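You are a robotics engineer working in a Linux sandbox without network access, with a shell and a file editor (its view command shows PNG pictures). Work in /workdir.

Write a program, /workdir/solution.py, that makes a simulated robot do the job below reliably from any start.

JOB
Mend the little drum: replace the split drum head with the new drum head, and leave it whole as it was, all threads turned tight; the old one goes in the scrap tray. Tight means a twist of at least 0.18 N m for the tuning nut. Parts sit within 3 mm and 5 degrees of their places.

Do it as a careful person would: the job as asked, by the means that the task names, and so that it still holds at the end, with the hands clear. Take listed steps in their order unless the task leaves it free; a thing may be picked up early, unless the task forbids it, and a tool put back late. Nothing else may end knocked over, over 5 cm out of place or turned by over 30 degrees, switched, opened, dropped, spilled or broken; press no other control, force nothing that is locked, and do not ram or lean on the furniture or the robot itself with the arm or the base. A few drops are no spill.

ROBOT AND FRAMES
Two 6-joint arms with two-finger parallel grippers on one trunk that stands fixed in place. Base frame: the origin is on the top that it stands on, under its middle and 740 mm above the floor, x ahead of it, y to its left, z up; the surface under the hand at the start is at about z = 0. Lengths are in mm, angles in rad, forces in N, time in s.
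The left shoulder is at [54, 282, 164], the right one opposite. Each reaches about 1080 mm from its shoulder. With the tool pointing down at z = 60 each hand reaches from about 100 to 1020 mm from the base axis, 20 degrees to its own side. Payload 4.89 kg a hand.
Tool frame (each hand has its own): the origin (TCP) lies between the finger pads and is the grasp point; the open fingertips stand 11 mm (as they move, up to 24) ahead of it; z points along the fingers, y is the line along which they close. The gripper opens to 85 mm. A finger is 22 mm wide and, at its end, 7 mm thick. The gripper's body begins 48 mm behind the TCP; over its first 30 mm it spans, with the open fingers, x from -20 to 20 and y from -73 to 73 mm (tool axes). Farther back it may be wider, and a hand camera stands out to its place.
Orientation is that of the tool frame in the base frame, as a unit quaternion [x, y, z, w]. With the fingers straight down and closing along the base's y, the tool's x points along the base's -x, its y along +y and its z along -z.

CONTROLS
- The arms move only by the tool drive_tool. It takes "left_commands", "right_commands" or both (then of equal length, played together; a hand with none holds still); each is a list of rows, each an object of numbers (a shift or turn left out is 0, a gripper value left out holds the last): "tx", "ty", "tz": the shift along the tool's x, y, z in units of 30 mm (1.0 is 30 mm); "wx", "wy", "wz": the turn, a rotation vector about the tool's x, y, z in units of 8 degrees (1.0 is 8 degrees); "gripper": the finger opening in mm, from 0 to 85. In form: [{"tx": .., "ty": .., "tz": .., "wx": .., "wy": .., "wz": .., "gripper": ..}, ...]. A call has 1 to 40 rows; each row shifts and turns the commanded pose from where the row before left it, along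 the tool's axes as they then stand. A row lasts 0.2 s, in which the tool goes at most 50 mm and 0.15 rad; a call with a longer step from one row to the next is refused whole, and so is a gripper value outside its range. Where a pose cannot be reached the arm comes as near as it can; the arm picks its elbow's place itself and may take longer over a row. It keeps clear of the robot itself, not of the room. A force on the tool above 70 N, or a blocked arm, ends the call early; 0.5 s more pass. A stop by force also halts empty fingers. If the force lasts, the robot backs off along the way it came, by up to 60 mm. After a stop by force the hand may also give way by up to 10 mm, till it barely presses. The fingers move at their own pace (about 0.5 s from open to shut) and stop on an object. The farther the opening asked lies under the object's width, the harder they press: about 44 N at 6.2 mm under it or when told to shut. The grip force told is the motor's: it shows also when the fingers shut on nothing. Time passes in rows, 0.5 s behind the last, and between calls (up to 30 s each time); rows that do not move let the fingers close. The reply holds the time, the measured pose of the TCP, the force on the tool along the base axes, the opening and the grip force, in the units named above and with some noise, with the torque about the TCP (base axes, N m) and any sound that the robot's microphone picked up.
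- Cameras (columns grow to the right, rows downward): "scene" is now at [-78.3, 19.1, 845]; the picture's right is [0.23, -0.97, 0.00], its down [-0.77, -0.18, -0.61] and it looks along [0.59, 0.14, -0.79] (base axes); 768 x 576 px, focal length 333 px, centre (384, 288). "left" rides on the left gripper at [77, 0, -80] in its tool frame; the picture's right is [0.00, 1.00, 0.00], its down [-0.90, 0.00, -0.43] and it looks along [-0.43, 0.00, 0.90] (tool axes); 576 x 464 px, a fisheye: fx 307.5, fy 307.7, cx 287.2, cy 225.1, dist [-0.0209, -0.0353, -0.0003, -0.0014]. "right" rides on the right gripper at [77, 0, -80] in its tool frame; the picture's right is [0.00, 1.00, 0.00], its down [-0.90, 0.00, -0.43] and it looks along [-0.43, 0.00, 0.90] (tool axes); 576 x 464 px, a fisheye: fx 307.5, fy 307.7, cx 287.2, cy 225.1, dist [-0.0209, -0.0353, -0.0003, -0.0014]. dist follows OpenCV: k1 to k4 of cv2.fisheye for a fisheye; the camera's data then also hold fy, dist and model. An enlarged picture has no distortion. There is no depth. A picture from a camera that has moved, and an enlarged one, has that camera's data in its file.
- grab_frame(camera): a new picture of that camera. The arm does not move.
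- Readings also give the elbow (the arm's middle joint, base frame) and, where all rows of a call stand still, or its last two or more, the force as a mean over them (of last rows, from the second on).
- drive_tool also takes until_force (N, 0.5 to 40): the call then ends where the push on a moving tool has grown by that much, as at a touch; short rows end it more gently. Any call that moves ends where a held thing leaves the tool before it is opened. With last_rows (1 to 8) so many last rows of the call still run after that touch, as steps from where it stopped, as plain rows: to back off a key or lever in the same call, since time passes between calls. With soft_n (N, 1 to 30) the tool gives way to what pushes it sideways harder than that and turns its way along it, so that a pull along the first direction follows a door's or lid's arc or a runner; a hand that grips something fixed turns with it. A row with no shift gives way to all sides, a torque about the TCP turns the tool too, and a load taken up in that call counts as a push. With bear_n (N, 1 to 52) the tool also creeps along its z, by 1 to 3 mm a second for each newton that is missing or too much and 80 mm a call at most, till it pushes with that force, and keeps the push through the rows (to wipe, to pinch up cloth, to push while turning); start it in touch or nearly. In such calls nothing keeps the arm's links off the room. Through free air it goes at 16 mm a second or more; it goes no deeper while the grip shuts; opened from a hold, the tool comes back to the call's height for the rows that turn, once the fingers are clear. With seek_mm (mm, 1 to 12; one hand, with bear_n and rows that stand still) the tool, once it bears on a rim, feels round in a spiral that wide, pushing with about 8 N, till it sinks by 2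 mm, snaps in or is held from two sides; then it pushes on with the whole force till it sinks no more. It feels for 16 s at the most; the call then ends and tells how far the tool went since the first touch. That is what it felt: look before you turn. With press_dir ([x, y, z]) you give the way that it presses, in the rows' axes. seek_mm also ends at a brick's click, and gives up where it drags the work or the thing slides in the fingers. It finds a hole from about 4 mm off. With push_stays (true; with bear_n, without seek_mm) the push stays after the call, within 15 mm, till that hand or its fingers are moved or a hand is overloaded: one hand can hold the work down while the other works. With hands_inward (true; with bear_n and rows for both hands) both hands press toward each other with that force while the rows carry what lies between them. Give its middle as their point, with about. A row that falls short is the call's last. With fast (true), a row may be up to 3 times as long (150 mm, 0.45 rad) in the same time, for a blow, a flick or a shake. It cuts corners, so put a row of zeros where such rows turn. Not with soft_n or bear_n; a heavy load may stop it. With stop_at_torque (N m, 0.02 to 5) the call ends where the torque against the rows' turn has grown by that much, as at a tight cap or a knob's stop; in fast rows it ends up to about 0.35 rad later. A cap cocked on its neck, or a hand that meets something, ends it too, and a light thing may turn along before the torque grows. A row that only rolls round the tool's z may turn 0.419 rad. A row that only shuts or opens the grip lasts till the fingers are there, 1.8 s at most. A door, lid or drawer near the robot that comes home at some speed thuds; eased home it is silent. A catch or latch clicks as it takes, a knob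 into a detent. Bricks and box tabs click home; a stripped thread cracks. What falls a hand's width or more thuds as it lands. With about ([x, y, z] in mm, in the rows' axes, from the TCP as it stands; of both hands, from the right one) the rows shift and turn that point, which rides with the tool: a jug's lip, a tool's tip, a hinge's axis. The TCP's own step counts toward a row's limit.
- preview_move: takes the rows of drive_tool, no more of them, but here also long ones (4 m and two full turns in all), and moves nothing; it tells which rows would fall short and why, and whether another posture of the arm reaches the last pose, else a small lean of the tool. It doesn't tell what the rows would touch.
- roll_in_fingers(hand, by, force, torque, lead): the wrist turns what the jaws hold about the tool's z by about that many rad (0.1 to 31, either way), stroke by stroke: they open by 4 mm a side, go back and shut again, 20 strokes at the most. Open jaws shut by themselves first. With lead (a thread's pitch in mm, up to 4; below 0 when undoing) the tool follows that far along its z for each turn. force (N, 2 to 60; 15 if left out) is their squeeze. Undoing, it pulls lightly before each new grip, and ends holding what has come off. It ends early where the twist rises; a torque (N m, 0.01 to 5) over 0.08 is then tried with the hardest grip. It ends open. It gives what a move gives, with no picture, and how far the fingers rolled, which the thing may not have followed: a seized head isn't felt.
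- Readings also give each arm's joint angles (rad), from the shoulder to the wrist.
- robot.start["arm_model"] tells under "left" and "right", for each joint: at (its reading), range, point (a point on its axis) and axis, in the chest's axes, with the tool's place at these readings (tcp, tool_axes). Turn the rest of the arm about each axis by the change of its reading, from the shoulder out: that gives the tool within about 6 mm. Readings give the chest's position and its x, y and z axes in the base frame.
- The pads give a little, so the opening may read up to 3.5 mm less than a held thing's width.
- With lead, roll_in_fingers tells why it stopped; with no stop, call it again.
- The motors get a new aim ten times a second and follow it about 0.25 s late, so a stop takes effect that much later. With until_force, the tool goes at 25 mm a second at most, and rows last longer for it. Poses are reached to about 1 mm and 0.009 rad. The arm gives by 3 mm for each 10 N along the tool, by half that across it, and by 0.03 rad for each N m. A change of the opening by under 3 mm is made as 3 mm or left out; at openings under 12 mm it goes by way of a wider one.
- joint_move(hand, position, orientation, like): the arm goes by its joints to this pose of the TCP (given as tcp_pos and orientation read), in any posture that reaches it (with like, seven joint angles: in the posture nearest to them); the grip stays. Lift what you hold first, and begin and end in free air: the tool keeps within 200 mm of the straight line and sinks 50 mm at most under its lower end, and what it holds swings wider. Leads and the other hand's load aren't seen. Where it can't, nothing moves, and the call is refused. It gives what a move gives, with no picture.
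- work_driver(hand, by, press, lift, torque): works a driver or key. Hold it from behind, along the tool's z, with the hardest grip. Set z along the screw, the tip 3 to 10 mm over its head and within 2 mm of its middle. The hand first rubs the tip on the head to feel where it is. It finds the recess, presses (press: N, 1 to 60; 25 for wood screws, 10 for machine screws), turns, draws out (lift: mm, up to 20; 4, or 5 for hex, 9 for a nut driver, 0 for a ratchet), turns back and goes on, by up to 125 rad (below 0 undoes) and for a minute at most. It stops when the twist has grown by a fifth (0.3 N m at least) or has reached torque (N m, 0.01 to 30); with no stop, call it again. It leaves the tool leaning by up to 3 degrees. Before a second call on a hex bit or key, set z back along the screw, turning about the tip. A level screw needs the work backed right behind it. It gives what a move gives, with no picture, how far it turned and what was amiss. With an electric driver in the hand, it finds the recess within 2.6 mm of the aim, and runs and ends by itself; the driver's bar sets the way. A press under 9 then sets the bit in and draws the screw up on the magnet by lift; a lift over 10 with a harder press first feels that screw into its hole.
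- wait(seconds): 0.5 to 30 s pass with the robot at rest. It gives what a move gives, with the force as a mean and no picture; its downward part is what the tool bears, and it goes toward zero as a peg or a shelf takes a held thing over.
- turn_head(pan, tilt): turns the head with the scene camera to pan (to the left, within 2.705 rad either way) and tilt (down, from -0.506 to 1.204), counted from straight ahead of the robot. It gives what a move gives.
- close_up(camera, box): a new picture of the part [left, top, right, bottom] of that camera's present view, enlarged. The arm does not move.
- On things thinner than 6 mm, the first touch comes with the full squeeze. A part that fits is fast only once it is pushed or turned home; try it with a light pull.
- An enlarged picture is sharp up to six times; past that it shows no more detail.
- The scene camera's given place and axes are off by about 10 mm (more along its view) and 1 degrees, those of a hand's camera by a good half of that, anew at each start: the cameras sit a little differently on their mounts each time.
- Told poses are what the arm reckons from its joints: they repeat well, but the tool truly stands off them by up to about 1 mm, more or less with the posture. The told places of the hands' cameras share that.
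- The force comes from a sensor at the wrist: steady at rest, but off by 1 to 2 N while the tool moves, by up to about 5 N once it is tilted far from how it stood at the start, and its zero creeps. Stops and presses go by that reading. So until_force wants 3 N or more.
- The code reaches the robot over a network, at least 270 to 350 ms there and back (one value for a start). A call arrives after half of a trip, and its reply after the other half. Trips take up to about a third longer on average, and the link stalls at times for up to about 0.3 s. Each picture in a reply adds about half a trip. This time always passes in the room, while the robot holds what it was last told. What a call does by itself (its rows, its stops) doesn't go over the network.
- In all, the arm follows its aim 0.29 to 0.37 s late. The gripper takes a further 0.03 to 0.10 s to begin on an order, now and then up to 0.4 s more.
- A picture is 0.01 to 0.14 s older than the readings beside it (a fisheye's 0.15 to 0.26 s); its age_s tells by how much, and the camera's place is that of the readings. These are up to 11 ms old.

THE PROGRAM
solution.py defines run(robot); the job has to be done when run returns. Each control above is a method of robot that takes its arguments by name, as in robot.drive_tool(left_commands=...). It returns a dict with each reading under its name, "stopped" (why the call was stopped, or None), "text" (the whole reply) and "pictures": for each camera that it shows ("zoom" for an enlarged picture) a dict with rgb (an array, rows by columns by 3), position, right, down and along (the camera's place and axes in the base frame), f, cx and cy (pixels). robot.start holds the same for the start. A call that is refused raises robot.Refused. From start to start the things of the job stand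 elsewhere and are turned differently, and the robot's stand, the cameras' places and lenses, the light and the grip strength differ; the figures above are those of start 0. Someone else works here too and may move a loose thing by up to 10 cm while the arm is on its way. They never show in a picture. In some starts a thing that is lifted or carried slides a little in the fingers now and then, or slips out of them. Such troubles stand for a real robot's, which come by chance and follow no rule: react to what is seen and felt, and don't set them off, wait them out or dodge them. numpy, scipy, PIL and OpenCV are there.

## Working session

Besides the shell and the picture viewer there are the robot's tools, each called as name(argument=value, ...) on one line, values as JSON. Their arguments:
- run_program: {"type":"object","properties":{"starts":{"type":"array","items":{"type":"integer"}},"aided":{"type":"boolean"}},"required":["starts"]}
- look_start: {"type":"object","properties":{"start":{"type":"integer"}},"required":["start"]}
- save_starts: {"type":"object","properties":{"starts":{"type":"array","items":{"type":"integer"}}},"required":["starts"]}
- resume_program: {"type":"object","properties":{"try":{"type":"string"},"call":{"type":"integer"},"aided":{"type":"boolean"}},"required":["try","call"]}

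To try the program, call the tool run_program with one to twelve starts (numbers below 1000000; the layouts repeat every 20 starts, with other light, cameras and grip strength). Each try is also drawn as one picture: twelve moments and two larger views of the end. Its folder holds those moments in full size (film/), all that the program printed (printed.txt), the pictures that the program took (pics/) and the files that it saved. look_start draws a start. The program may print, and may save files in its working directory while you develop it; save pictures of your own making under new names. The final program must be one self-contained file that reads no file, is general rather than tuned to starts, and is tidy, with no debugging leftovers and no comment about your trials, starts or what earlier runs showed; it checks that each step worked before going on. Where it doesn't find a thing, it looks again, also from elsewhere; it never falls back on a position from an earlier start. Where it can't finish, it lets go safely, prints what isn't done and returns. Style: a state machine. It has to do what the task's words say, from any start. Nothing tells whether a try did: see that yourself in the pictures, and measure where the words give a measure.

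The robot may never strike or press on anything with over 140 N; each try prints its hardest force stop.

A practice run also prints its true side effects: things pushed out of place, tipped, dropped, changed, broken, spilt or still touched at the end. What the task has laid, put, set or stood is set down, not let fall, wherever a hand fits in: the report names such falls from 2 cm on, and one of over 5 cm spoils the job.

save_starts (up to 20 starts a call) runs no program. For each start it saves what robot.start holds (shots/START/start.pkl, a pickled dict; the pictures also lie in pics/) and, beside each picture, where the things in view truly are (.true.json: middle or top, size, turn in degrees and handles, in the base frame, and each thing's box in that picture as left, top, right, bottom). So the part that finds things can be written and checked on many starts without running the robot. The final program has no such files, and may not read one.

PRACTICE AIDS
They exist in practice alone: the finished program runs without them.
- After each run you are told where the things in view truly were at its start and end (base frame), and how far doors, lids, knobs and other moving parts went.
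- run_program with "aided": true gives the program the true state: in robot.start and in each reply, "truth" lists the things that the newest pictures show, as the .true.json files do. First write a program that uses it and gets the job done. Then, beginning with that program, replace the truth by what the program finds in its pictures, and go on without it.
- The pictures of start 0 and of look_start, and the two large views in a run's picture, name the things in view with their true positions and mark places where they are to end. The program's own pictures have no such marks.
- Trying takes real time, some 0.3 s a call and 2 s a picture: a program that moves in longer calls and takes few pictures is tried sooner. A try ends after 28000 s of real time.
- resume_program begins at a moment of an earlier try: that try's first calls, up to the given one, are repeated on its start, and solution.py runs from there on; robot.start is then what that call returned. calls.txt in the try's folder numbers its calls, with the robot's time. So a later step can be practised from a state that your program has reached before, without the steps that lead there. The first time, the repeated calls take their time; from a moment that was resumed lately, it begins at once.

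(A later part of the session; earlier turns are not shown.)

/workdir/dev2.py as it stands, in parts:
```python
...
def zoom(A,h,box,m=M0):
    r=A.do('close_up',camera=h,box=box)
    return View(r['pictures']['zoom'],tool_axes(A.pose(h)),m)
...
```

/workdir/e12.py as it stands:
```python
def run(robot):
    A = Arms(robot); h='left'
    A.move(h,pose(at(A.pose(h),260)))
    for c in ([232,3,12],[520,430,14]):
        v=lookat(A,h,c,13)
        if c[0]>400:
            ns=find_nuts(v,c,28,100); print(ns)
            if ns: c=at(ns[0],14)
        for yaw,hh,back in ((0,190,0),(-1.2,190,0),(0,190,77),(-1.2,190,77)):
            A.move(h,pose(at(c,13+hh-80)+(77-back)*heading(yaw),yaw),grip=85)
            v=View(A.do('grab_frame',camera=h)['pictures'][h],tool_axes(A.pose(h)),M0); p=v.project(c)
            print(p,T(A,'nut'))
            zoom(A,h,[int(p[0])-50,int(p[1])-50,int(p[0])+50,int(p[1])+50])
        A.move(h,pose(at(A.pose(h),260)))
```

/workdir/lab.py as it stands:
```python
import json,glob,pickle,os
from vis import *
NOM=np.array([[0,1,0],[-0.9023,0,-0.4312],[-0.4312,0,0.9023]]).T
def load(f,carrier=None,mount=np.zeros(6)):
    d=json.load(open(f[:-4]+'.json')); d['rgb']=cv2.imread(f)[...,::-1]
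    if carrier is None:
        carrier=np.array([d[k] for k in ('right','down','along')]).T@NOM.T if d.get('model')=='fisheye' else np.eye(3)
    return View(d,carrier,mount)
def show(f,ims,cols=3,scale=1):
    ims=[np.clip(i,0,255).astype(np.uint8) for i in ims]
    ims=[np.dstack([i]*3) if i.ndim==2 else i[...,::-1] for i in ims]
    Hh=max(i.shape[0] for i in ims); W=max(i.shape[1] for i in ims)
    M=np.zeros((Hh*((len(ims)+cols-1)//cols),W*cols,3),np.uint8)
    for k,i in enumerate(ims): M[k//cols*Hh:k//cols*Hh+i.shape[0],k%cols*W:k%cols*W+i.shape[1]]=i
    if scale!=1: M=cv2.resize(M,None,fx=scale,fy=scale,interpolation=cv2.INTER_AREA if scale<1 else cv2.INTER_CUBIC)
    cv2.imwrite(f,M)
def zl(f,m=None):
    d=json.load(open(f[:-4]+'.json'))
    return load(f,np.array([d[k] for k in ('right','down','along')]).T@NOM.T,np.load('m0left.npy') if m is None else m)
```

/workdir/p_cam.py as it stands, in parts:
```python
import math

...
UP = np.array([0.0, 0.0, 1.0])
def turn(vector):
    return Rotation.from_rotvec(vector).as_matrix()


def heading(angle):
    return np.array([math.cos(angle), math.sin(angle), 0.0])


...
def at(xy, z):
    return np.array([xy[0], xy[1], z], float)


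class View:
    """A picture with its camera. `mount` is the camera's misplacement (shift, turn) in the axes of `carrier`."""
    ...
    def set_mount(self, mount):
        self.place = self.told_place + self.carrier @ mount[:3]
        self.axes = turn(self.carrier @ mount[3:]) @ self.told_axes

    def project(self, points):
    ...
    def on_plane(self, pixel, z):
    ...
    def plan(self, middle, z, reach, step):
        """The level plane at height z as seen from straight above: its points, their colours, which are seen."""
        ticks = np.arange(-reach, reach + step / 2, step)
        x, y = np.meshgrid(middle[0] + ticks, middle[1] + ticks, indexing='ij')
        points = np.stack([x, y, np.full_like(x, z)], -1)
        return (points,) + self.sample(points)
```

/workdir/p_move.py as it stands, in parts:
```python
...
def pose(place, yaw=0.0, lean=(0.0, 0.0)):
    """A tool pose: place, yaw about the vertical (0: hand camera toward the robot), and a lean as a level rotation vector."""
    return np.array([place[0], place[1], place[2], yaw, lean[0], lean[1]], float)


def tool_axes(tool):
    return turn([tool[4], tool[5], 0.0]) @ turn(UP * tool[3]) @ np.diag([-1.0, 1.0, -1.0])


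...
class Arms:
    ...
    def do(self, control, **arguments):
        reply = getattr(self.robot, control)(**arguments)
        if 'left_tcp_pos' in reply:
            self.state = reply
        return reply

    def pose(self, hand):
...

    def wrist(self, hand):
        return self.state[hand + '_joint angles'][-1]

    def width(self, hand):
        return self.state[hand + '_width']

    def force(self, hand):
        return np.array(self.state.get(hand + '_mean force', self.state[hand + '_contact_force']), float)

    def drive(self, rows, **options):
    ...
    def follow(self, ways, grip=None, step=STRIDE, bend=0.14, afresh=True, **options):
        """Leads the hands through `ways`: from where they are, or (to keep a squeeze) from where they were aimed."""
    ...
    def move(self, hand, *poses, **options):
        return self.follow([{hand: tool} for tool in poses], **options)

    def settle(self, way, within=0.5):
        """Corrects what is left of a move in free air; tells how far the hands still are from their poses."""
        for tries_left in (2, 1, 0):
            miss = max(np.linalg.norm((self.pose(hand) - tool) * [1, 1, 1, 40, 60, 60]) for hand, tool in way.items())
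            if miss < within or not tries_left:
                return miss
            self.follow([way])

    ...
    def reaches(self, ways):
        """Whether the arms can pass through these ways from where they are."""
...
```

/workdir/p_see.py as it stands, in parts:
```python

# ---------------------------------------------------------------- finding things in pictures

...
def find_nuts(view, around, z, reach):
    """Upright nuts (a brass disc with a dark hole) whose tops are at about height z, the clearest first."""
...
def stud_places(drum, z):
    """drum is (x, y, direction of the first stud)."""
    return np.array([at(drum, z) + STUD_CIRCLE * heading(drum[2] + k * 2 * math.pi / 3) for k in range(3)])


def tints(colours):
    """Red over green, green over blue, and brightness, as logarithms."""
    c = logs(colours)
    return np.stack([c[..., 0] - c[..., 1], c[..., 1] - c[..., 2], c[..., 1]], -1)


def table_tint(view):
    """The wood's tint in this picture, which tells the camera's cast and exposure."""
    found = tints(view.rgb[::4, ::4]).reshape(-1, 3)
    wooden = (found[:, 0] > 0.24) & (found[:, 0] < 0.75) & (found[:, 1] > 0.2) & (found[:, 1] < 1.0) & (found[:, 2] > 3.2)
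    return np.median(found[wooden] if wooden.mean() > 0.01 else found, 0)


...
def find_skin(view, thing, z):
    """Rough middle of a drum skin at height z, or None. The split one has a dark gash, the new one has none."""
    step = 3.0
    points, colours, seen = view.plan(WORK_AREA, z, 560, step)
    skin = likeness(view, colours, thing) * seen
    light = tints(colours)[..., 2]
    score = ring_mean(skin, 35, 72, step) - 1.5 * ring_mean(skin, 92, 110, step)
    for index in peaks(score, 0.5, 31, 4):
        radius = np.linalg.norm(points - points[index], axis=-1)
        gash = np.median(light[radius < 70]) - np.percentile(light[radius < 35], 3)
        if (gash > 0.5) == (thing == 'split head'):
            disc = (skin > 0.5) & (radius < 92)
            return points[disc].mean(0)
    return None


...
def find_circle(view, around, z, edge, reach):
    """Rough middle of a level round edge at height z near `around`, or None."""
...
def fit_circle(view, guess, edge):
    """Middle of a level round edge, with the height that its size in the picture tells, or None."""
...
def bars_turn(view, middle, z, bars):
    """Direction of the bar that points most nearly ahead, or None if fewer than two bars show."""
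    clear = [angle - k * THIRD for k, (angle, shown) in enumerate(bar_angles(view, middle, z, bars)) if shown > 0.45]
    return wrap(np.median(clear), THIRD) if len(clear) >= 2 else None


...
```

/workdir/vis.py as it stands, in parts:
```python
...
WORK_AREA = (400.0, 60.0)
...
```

View /workdir/v/a.png

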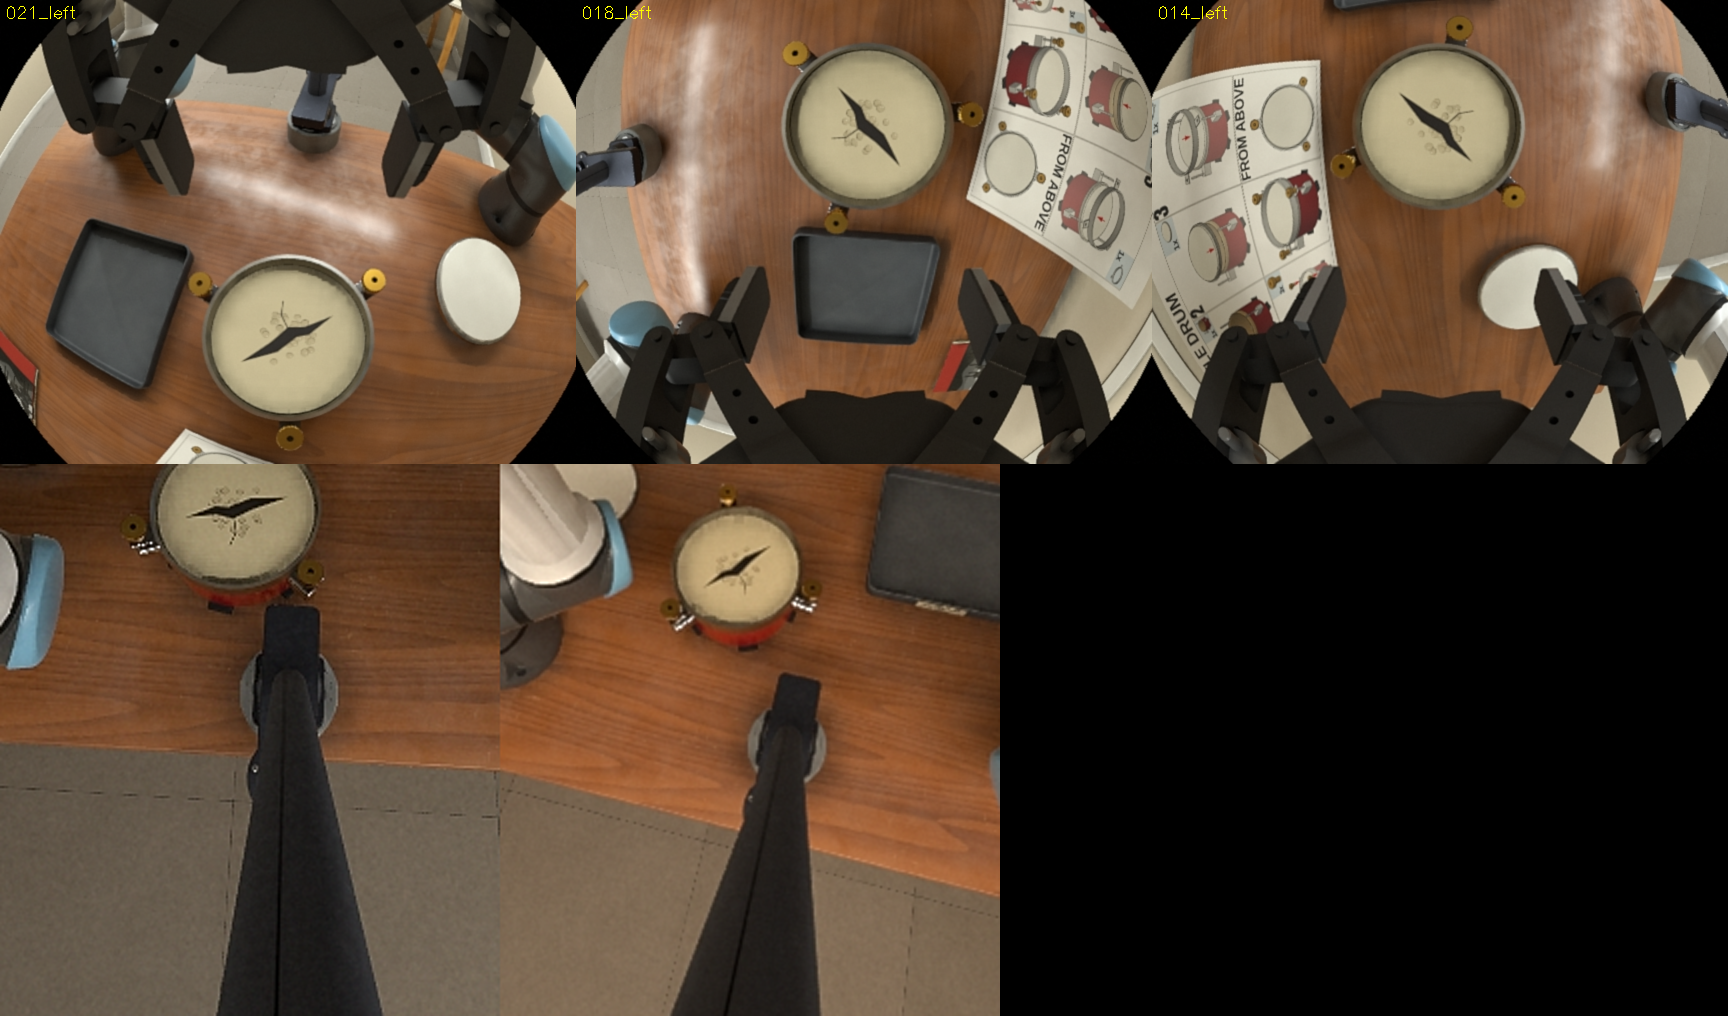

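```bash
cd /workdir && python3 - <<'E'
from lab import *
v=load('shots/11/pics/000_scene.png'); print([v.on_plane([396,371],z).round(0).tolist() for z in (50,100,150)], 'offset was +16,-6')
v=load('shots/8/pics/000_scene.png'); print([v.on_plane([250+(800-500)/2,250+(677-464)/2],z).round(0).tolist() for z in (50,100,150)],'offset +6,+9')
v=zl('runs/009_start0/pics/018_left.png')
print([[v.on_plane(p,z).round(0).tolist() for z in (50,100,150)] for p in ([62,150],[62,183])])
E
cat > p_room.py <<'E'


# ---------------------------------------------------------------- what stands on the table

def arm_balls(hand, tool, opening):
    """Balls (middles, radii) that cover the fingers (the first four), the rest of the hand, and the wrist."""
    half = opening / 2
    own = np.array([(0, half + 4, 10, 12), (0, -half - 4, 10, 12), (0, half + 12, -14, 16), (0, -half - 12, -14, 16),
                    (0, 48, -48, 20), (0, -48, -48, 20), (0, 0, -75, 38), (0, 0, -115, 48), (0, 0, -165, 48),
                    (85, 0, -92, 28), (-42, 0, -110, 20), (0, 0, -242, 66)], float)
    axes = tool_axes(tool)
    middles = tool[:3] + own[:, :3] @ axes.T
    outward = 1 if hand == 'left' else -1
    way = middles[-1] - at(ARM_BASES[hand], 0)
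    offset = math.asin(min(134 / np.linalg.norm(way[:2]), 1))
    across = np.cross(UP, heading(math.atan2(way[1], way[0]) + outward * offset))
    back = np.cross(across, axes[:, 2])
    bend = middles[-1] + 100 * back / max(np.linalg.norm(back), 1e-6)
    return np.vstack([middles, bend, bend + outward * 127 * across]), np.append(own[:, 3], (62, 62))


class Room:
    """Known things as upright posts with rounded corners; all else that hides the table as a wall that leans back."""

    STEP, REACH, SLOPE, KERB = 5.0, 700.0, math.radians(70), 60.0

    def __init__(self):
        self.things = {'robot': [post((12, 0), 58, 105, corner=40), post((-65, 0), 35, 900)]
                       + [post(base, 95, 240) for base in ARM_BASES.values()]}
        self.open_by = None

    def map_table(self, views):
        """Notes how far each place lies from anything not known, from where these views show bare wood."""
        bare = False
        for view in views:
            points, colours, seen = view.plan(WORK_AREA, 0.0, self.REACH, self.STEP)
            off = tints(cv2.GaussianBlur(colours, (0, 0), 0.8)) - table_tint(view)
            wood = seen & (np.abs(off[..., 0]) < 0.19) & (np.abs(off[..., 1]) < 0.45) & (np.abs(off[..., 2]) < 0.9)
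            bare = bare | ndimage.binary_opening(wood, iterations=2)
        for posts in self.things.values():
            for one in posts:
                bare |= beside(one, points) < 15
        bare = ~ndimage.binary_opening(~bare, iterations=1)
        self.open_by = self.STEP * (ndimage.distance_transform_edt(bare) - ndimage.distance_transform_edt(~bare))

    def unknown_by(self, points):
        cells = (points[..., :2] - WORK_AREA + self.REACH) / self.STEP
        return ndimage.map_coordinates(self.open_by, np.moveaxis(cells, -1, 0), order=1, mode='nearest')

    def gap(self, points, skip=()):
        """Distance from these points to the nearest thing, the table left out."""
        level = self.unknown_by(points)
        gaps = [np.maximum(level, level * math.sin(self.SLOPE) + (points[..., 2] - self.KERB) * math.cos(self.SLOPE))]
        for name, posts in self.things.items():
            for one in posts if name not in skip else ():
                side, above = beside(one, points), points[..., 2] - one[-1]
                gaps.append(np.hypot(np.maximum(side, 0), np.maximum(above, 0)) + np.minimum(np.maximum(side, above), 0))
        return np.min(gaps, 0)

    def clearance(self, hand, tool, opening, handled=()):
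        """How far the arm stays off everything in this pose; the fingers may touch the handled things and the table."""
        middles, radii = arm_balls(hand, tool, opening)
        rest = np.minimum(self.gap(middles[4:]), middles[4:, 2]) - radii[4:]
        return min(rest.min(), (self.gap(middles[:4], handled) - radii[:4]).min())

    def places(self, step=20.0):
        x, y = np.meshgrid(np.arange(140, 660, step), np.arange(-460, 640, step), indexing='ij')
        return np.stack([x, y, 0 * x], -1).reshape(-1, 3)


def post(xy, half, top, corner=None, yaw=0.0):
    return np.array([xy[0], xy[1], yaw, half, half if corner is None else corner, top], float)


def beside(one, points):
    """Level distance of points from a post's side; below 0 within it."""
    _, _, yaw, half, corner, _ = one
    out = np.abs((points[..., :2] - one[:2]) @ turn(UP * yaw)[:2, :2]) - (half - corner)
    return np.linalg.norm(np.maximum(out, 0), axis=-1) + np.minimum(out.max(-1), 0) - corner


def base_distance(hand, points):
    return np.linalg.norm(points[..., :2] - ARM_BASES[hand], axis=-1)
E
```

```text
[[99.0, -8.0, 50.0], [87.0, -7.0, 100.0], [75.0, -7.0, 150.0]] offset was +16,-6
[[86.0, 10.0, 50.0], [74.0, 10.0, 100.0], [63.0, 10.0, 150.0]] offset +6,+9
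[[[36.0, 13.0, 50.0], [82.0, 24.0, 100.0], [128.0, 35.0, 150.0]], [[27.0, -41.0, 50.0], [74.0, -23.0, 100.0], [121.0, -5.0, 150.0]]]
```

```bash
cd /workdir && cat > p_const.py <<'E'

# The robot.
HANDS = ('left', 'right')
ARM_BASES = {'left': (60.0, 420.0), 'right': (60.0, -420.0)}
RESTS = {'left': (400.0, 330.0, 360.0), 'right': (420.0, -560.0, 360.0)}
WORK_AREA = (400.0, 60.0)
STRIDE, ROLL_STEP, WRIST_RANGE = 48.0, 0.415, 2.88
CAMERA_BACK, CAMERA_UP = 77.0, 80.0
FINGER_HALF_WIDTH, FINGER_THICKNESS = 11.0, 7.0

# The drum. Heights are those of the assembled drum.
THIRD = 2 * math.pi / 3
STUD_CIRCLE = 105.0
HEAD_SEAT, HOOP_SEAT, SHELL_TOP, NUT_TOP = 88.0, 96.0, 100.0, 127.0
HEAD_HEIGHT, HOOP_HEIGHT, EAR_THICKNESS, LUG_TOP, BLOCK_SEAT = 14.0, 20.0, 3.0, 62.0, 30.0
TRAY_HALF, TRAY_FLOOR, TRAY_TOP = 112.5, 4.0, 30.0

# The tuning nuts: their shape, the TCP's height over a held one, jaw openings, the turn to just short of the seat, twist.
NUT_LENGTH, NUT_BARREL, NUT_RADIUS, BARREL_RADIUS, NUT_HOLE = 28.0, 18.0, 12.8, 7.0, 3.1
OVER_NUT = 14.5
NUT_SHUT, NUT_LOOSE, NUT_WIDE = 19.0, 35.0, 46.0
PITCH, RUN_DOWN, TIGHT = 1.0, 33.0, 0.28

# Looks. A tint is taken against the table's; a round edge has a radius and the way that the tint changes outward;
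# bars stand out from a round thing, from one radius to another, with half their width.
TINTS = {'split head': (-0.33, -0.18, 0.8), 'new head': (-0.38, -0.34, 0.92)}
SHELL_EDGE = (79.2, (1.0, 0.0, -0.5))
SKIN_EDGE = (82.5, (0.0, 0.0, -0.7))
HOOP_EDGE = (88.1, (1.0, 0.5, 0.0))
EARS = (96.0, 113.0, 11.0)
LUGS = (95.0, 108.0, 8.5)

# A ring that two hands carry: its radius and its wall's height; then, from its underside, how low the higher finger
# should reach and how low the lower one may.
Ring = namedtuple('Ring', 'name radius wall reach floor')
HOOP = Ring('hoop', 87.7, 20.0, 5.0, 2.0)
OLD_HEAD = Ring('split head', 87.0, 8.0, -2.0, -11.0)
NEW_HEAD = Ring('new head', 87.0, 8.0, -2.0, -22.0)
CARRY_LEVEL, SQUEEZE = 150.0, 12.0


class Setback(Exception):
    """A step has not worked."""
E
sed -i 's/^import math$/import math\nfrom collections import namedtuple/' p_cam.py
python3 - <<'E'
s=open('/workdir/p_room.py').read()
s=s.replace('''def arm_balls(''','''def arm_heading(hand, wrist):
    """Direction of the upright plane in which the arm lies when its wrist is here."""
    way = np.subtract(wrist[:2], ARM_BASES[hand])
    offset = math.asin(min(134 / np.linalg.norm(way), 1))
    return math.atan2(way[1], way[0]) + (offset if hand == 'left' else -offset)


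def fingertip(opening):
    """How far the fingertips stand ahead of the TCP."""
    return 24.6 - 13.6 * (opening / 85) ** 2


def arm_balls(''')
s=s.replace('''    outward = 1 if hand == 'left' else -1
    way = middles[-1] - at(ARM_BASES[hand], 0)
    offset = math.asin(min(134 / np.linalg.norm(way[:2]), 1))
    across = np.cross(UP, heading(math.atan2(way[1], way[0]) + outward * offset))
''','''    outward = 1 if hand == 'left' else -1
    across = np.cross(UP, heading(arm_heading(hand, middles[-1])))
''')
open('/workdir/p_room.py','w').write(s)
s=open('/workdir/p_see.py').read()
s=s.replace('''        if (gash > 0.5) == (thing == 'split head'):''','''        if (gash > 0.5) == (thing == 'split head') and base_distance(points[index]) > 170:''')
s=s.replace('k * 2 * math.pi / 3','k * THIRD')
open('/workdir/p_see.py','w').write(s)
s=open('/workdir/p_room.py').read()
s=s.replace('''def base_distance(hand, points):
    return np.linalg.norm(points[..., :2] - ARM_BASES[hand], axis=-1)
''','''def base_distance(points, hands=HANDS):
    """Level distance from the nearest of these arms' bases."""
    return np.min([np.linalg.norm(points[..., :2] - ARM_BASES[hand], axis=-1) for hand in hands], 0)
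''')
open('/workdir/p_room.py','w').write(s)
E
cat > p_hand.py <<'E'


# ---------------------------------------------------------------- the left hand: getting about and looking

class Scout:
    """Takes the left hand and its camera about the table."""

    def __init__(self, arms, room):
        self.arms, self.room = arms, room
        self.mount = np.zeros(6)
        self.lens = self.frame()
        self.lens.place = self.lens.carrier.T @ (self.lens.place - arms.pose('left')[:3])
        self.lens.axes = self.lens.carrier.T @ self.lens.axes

    def frame(self):
        picture = self.arms.do('grab_frame', camera='left')['pictures']['left']
        return View(picture, tool_axes(self.arms.pose('left')), self.mount)

    def close_up(self, middle, reach):
        """An enlarged picture of what lies within reach of this point."""
        tool = self.arms.pose('left')
        rim = np.array([middle + reach * heading(k * math.pi / 6) for k in range(12)])
        pixels = self.lens.project((rim - tool[:3]) @ tool_axes(tool))
        size = np.array(self.lens.rgb.shape[1::-1])
        box = [*np.clip(pixels.min(0), 0, size - 40), *np.clip(pixels.max(0), 40, size)]
        picture = self.arms.do('close_up', camera='left', box=[int(edge) for edge in box])['pictures']['zoom']
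        return View(picture, tool_axes(tool), self.mount)

    def route(self, tools, opening):
        """A clear way up, across and then through these poses that the arm can follow, or None."""
        here, goal = self.arms.pose('left'), tools[0]
        for level in (200.0, 300.0, 390.0):
            first, last = here + lift(max(level - here[2], 0)), goal + lift(max(level - goal[2], 0))
            if min(self.room.clearance('left', first + (last - first) * k / 6, opening) for k in range(1, 6)) < 5:
                continue
            detour = pose(at(WORK_AREA, level + 60), (first[3] + last[3]) / 2)
            for way in ([first, last, *tools], [first, detour, last, *tools]):
                if self.arms.reaches([{'left': tool} for tool in way]):
                    return way[:len(way) - len(tools) + 1]
            return None
        return None

    def travel(self, choices, opening=None):
        """Goes to the first pose of the first choice (a list of poses) that can be done, and returns that choice."""
        for tools in choices:
            way = self.route(tools, opening or self.arms.width('left'))
            if way:
                stopped = self.arms.move('left', *way, grip=opening)
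                if stopped:
                    raise Setback('the left hand was stopped on its way: ' + stopped)
                return tools
        raise Setback('the left hand has no way to where it is needed')

    def hover(self, middle, height=283.0, ahead=37.0, yaw=0.0, opening=85.0):
        """Brings the camera this high over a point, with the TCP `ahead` beyond it."""
        tools = [pose(middle + UP * (height + more - CAMERA_UP) + ahead * heading(yaw + aside), yaw + aside)
                 for more in (0, 90) for aside in (0.0, -0.9, 0.9, -1.8, 1.8)]
        self.travel([[tool] for tool in tools if self.room.clearance('left', tool, 85) > 5], opening)

    def look(self, middle, reach, **stance):
        self.hover(middle, **stance)
        return self.close_up(middle, reach)

    def tour(self, near):
        """Wide pictures of the table: from over this place first, then from all over."""
        stands = [(x, y) for x in (300.0, 500.0) for y in (-200.0, 100.0, 400.0)]
        stands.sort(key=lambda stand: np.linalg.norm(np.subtract(stand, near[:2])))
        for stand in [np.clip(near[:2], (280, -250), (520, 450))] + stands:
            self.hover(at(stand, 0), height=440.0, ahead=CAMERA_BACK)
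            yield self.frame()

    def locate(self, name, near, z, edge, bars=None, **stance):
        """Middle of a round edge at height z; with bars (their height, their shape), also the direction of the first."""
        guess, tour = at(near, z), self.tour(near)
        for attempt in range(9):
            view = self.look(guess, 135.0, yaw=(0.0, 0.0, -1.2, 1.2)[attempt % 4], **stance)
            rough = find_circle(view, guess, z, edge, 110.0)
            middle = None if rough is None else fit_circle(view, rough, edge)
            if middle is not None and np.linalg.norm((middle - guess)[:2]) < 20:
                angle = bars_turn(view, middle, *bars) if bars else 0.0
                if angle is not None:
                    return middle, angle, view
            elif rough is not None:
                guess = rough
            else:
                rough = find_circle(next(tour, view), near, z, edge, 170.0)
                guess = guess if rough is None else rough
        raise Setback(f'the {name} is not to be seen')

    def calibrate(self, drum):
        """Finds how the camera sits on the hand from the nuts on the drum; gives the drum's pose and wide pictures."""
        middle, sightings, frames = at(drum, NUT_TOP), [], []
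        for yaw, height, ahead in ((0, 380, 20), (1.5, 283, 37), (0, 200, 60), (-1.5, 283, 37)):
            view = self.look(middle, 140.0, yaw=yaw, height=height, ahead=ahead)
            frames.append(self.frame())
            nuts = [nut for nut in find_nuts(view, middle, NUT_TOP, 150.0)
                    if abs(np.linalg.norm(nut - middle) - STUD_CIRCLE) < 40]
            sightings += [(view, nut, view.project(nut)) for nut in nuts]
            if len(nuts) == 3:
                middle = np.mean(nuts, 0)
        if len(sightings) < 9:
            raise Setback('the nuts on the drum are not to be seen')
        angle = np.angle(sum(complex(*(nut - middle)[:2]) ** 3 for _, nut, _ in sightings)) / 3

        def misses(q):
            studs, out = stud_places(q[6:], NUT_TOP), []
            for seen_in, _, pixel in sightings:
                seen_in.set_mount(q[:6])
                off = seen_in.on_plane(pixel, NUT_TOP) - studs
                out += list(off[np.linalg.norm(off, axis=1).argmin(), :2])
            return np.append(out, q[:6] / (80, 80, 80, 0.1, 0.1, 0.1))

        fit = least_squares(misses, [*self.mount, *middle[:2], angle], x_scale=[1] * 3 + [0.003] * 3 + [1, 1, 0.01],
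                            loss='soft_l1', f_scale=0.3)
        if np.percentile(np.abs(fit.fun), 85) > 0.6:
            raise Setback('the pictures of the drum do not agree')
        self.mount = fit.x[:6]
        for frame in frames:
            frame.set_mount(self.mount)
        return fit.x[6:], frames
E
python3 - <<'E'
s=open('/workdir/p_move.py').read()
s=s.replace('''def tool_axes(''','''def lift(height):
    """What to add to a pose to raise it."""
    return pose(UP * height)


def pitched(place, yaw, pitch):
    """A pose with the fingers tipped about their closing line; above 0 they point away from the camera's side."""
    return pose(place, yaw, pitch * np.cross(heading(yaw), UP))


def tool_axes(''')
s=s.replace('''    def wrist(self, hand):
        return self.state[hand + '_joint angles'][-1]

''','')
s=s.replace('''        return np.array(self.state.get(hand + '_mean force', self.state[hand + '_contact_force']), float)
''','''        return np.array(self.state[hand + '_contact_force'], float)

    def moment(self, hand):
        return np.array(self.state[hand + '_moment'], float)
''')
open('/workdir/p_move.py','w').write(s)
s=open('/workdir/p_room.py').read()
s=s.replace("        self.open_by = None\n","        self.open_by = np.full((2, 2), 1000.0)\n")
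open('/workdir/p_room.py','w').write(s)
E
cat > p_ring.py <<'E'


# ---------------------------------------------------------------- carrying a ring between both hands

class Cradle:
    """Two hands that face each other across a ring, each with its open fingers as a V against the ring's wall.

    A station is where the ring is: the middle of its underside, and the direction in which the left hand stands."""

    def __init__(self, ring, lean):
        self.lean = lean
        self.opening = 20.0 if lean else 40.0
        slant, upright = abs(math.sin(lean)), math.cos(lean)
        higher = max(ring.reach, ring.floor + (self.opening + FINGER_THICKNESS) * slant)
        self.lowest = higher - (self.opening + FINGER_THICKNESS) * slant
        self.overlap = ring.wall - max(higher, 0)
        self.contact = ring.wall - self.overlap / 2
        self.back = fingertip(self.opening) - (self.contact - higher + self.opening / 2 * slant) / upright
        aside = (self.opening - self.overlap * slant) / 2 / upright
        self.touch = math.sqrt(ring.radius ** 2 - aside ** 2) + FINGER_HALF_WIDTH

    def poses(self, station, gap):
        """Both hands' poses with this gap between the fingers and the ring."""
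        out = heading(station[3])
        middle = station[:3] + UP * self.contact + turn(out * self.lean) @ UP * self.back
        return {'left': pose(middle + out * (self.touch + gap), station[3] - math.pi, out * self.lean),
                'right': pose(middle - out * (self.touch + gap), station[3], out * self.lean)}

    def clearance(self, room, station, handled):
        return min(room.clearance(hand, tool, self.opening, handled) for hand, tool in self.poses(station, 8).items())


def aloft(station):
    return np.array([station[0], station[1], CARRY_LEVEL, station[3]])


def between(first, last):
    """Stations along the straight way from one to another."""
    count = math.ceil(max(np.linalg.norm((last - first)[:3]) / 22, abs(last[3] - first[3]) / 0.1, 1))
    return [first + (last - first) * k / count for k in range(1, count + 1)]


class Carrier:
    """Lifts a ring with both hands and sets it down elsewhere."""

    def __init__(self, arms, room):
        self.arms, self.room = arms, room
        self.cradle = self.source = self.station = None
        self.gap, self.holding = 0.0, False
        self.unloaded, self.offsets = {}, {}

    def raised(self):
        return {hand: self.arms.pose(hand) + lift(max(215 - self.arms.pose(hand)[2], 0)) for hand in HANDS}

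    def plan(self, ring, sources, targets, handled):
        """The most upright cradle, with the first source and target that it can work at."""
        for lean in (0.0, 0.42, 0.55, -0.42, 0.75):
            cradle = Cradle(ring, lean)

            def workable(stations):
                for station in stations:
                    ways = [self.raised(), cradle.poses(aloft(station), 8), cradle.poses(station, 8), cradle.poses(station, -4)]
                    if cradle.clearance(self.room, station, handled) > 0 and self.arms.reaches(ways):
                        yield station

            for source in workable(sources) if cradle.overlap > 3.5 else ():
                for target in workable(targets):
                    stations = [aloft(source) + (aloft(target) - aloft(source)) * k / 4 for k in range(5)] + [target]
                    if self.arms.reaches([self.raised()] + [cradle.poses(station, -4) for station in stations]):
                        return cradle, source, target
                break
        raise Setback(f'the hands find no way to carry the {ring.name}')

    def loads(self):
        """The weaker hand's push on the ring, and the upward force and the tilting moment that the ring gives back."""
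        out = heading(self.station[3])
        forces = {hand: self.arms.force(hand) - self.unloaded[hand] for hand in HANDS}
        return (min(forces['left'] @ out, -forces['right'] @ out), sum(forces.values())[2],
                sum(self.arms.moment(hand) for hand in HANDS) @ out)

    def shift(self, station):
        ways = [self.cradle.poses(step, self.gap) for step in between(self.station, station)]
        stopped = self.arms.follow(ways, afresh=False)
        self.station = station
        if stopped or self.loads()[0] < 2.0:
            raise Setback('the hands have lost their hold: ' + (stopped or 'they feel nothing between them'))

    def tend(self):
        """Keeps up the squeeze, and puts the hands back to how they stood to the ring when they took it."""
        nominal = self.cradle.poses(self.station, 0)
        for hand in HANDS:
            self.arms.aims[hand][:3] += (self.arms.pose(hand) - nominal[hand] - self.offsets[hand])[:3]
        self.gap -= np.clip((SQUEEZE - self.loads()[0]) / 5.0, -1.0, 1.5)
        self.shift(self.station)

    def take(self, cradle, source):
        self.cradle, self.source, self.station = cradle, source, source
        over = cradle.poses(source + (0, 0, 34, 0), 8)
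        if self.arms.follow([self.raised(), cradle.poses(aloft(source), 8), over], grip=cradle.opening):
            raise Setback('the hands were stopped on their way')
        if self.arms.settle(over, 1.0) > 4 or self.arms.follow([cradle.poses(source, 8)], step=5, until_force=6):
            raise Setback('the hands met something beside the ring')
        self.arms.settle(cradle.poses(source, 8), 0.8)
        self.unloaded = {hand: self.arms.force(hand) for hand in HANDS}
        self.gap = -2.0
        self.arms.follow([cradle.poses(source, self.gap)], step=2.5)
        while self.loads()[0] < SQUEEZE - 3:
            self.gap -= 1.5
            if self.gap < -8:
                raise Setback('the hands found no ring between them')
            self.arms.follow([cradle.poses(source, self.gap)], afresh=False)
        self.holding = True
        nominal = cradle.poses(source, 0)
        self.offsets = {hand: self.arms.pose(hand) - nominal[hand] for hand in HANDS}
        for height in (4, 12, 24):
            self.shift(source + (0, 0, height, 0))
            if self.loads()[1] < -12:
                raise Setback('the ring does not come free')
        self.shift(aloft(source))
        self.tend()

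    def lower(self, target, snug):
        """Lowers the ring step by step till it rests. A snug one has to go over something, and is tried all round."""
        nudges = [np.zeros(4)] + [np.append(radius * heading(k * math.pi / 3 + radius), 0) for radius in (2, 4) for k in range(6)]
        start = 26.0 if snug else 8.0
        self.shift(aloft(target))
        for nudge in nudges if snug else nudges[:1]:
            self.shift(target + nudge + (0, 0, start, 0))
            self.tend()
            _, free_force, free_moment = self.loads()
            for height in np.arange(start - 3, -4, -3):
                self.shift(target + nudge + (0, 0, height, 0))
                _, force, moment = self.loads()
                if force - free_force > 5 or abs(moment - free_moment) > 0.2:
                    break
            else:
                raise Setback('the ring finds nothing to rest on')
            if height < 3:
                return
            start = min(height + 6, start)
            self.shift(target + nudge + (0, 0, start, 0))
        raise Setback('the ring does not go down to its place')

    def release(self):
        self.holding = False
        self.arms.follow([self.cradle.poses(self.station, 4)], step=2.5, afresh=False)
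        self.arms.follow([self.cradle.poses(self.station + (0, 0, 30, 0), 4)], step=10)
        self.arms.follow([self.cradle.poses(aloft(self.station), 8)])

    def put_back(self):
        """After a setback: returns a ring that is still held to where it came from."""
        if self.holding and self.loads()[0] > 2.0:
            try:
                self.shift(aloft(self.station))
                self.lower(self.source, True)
            except Setback:
                pass
        if self.holding:
            self.release()
E
```

```text
(no output)
```

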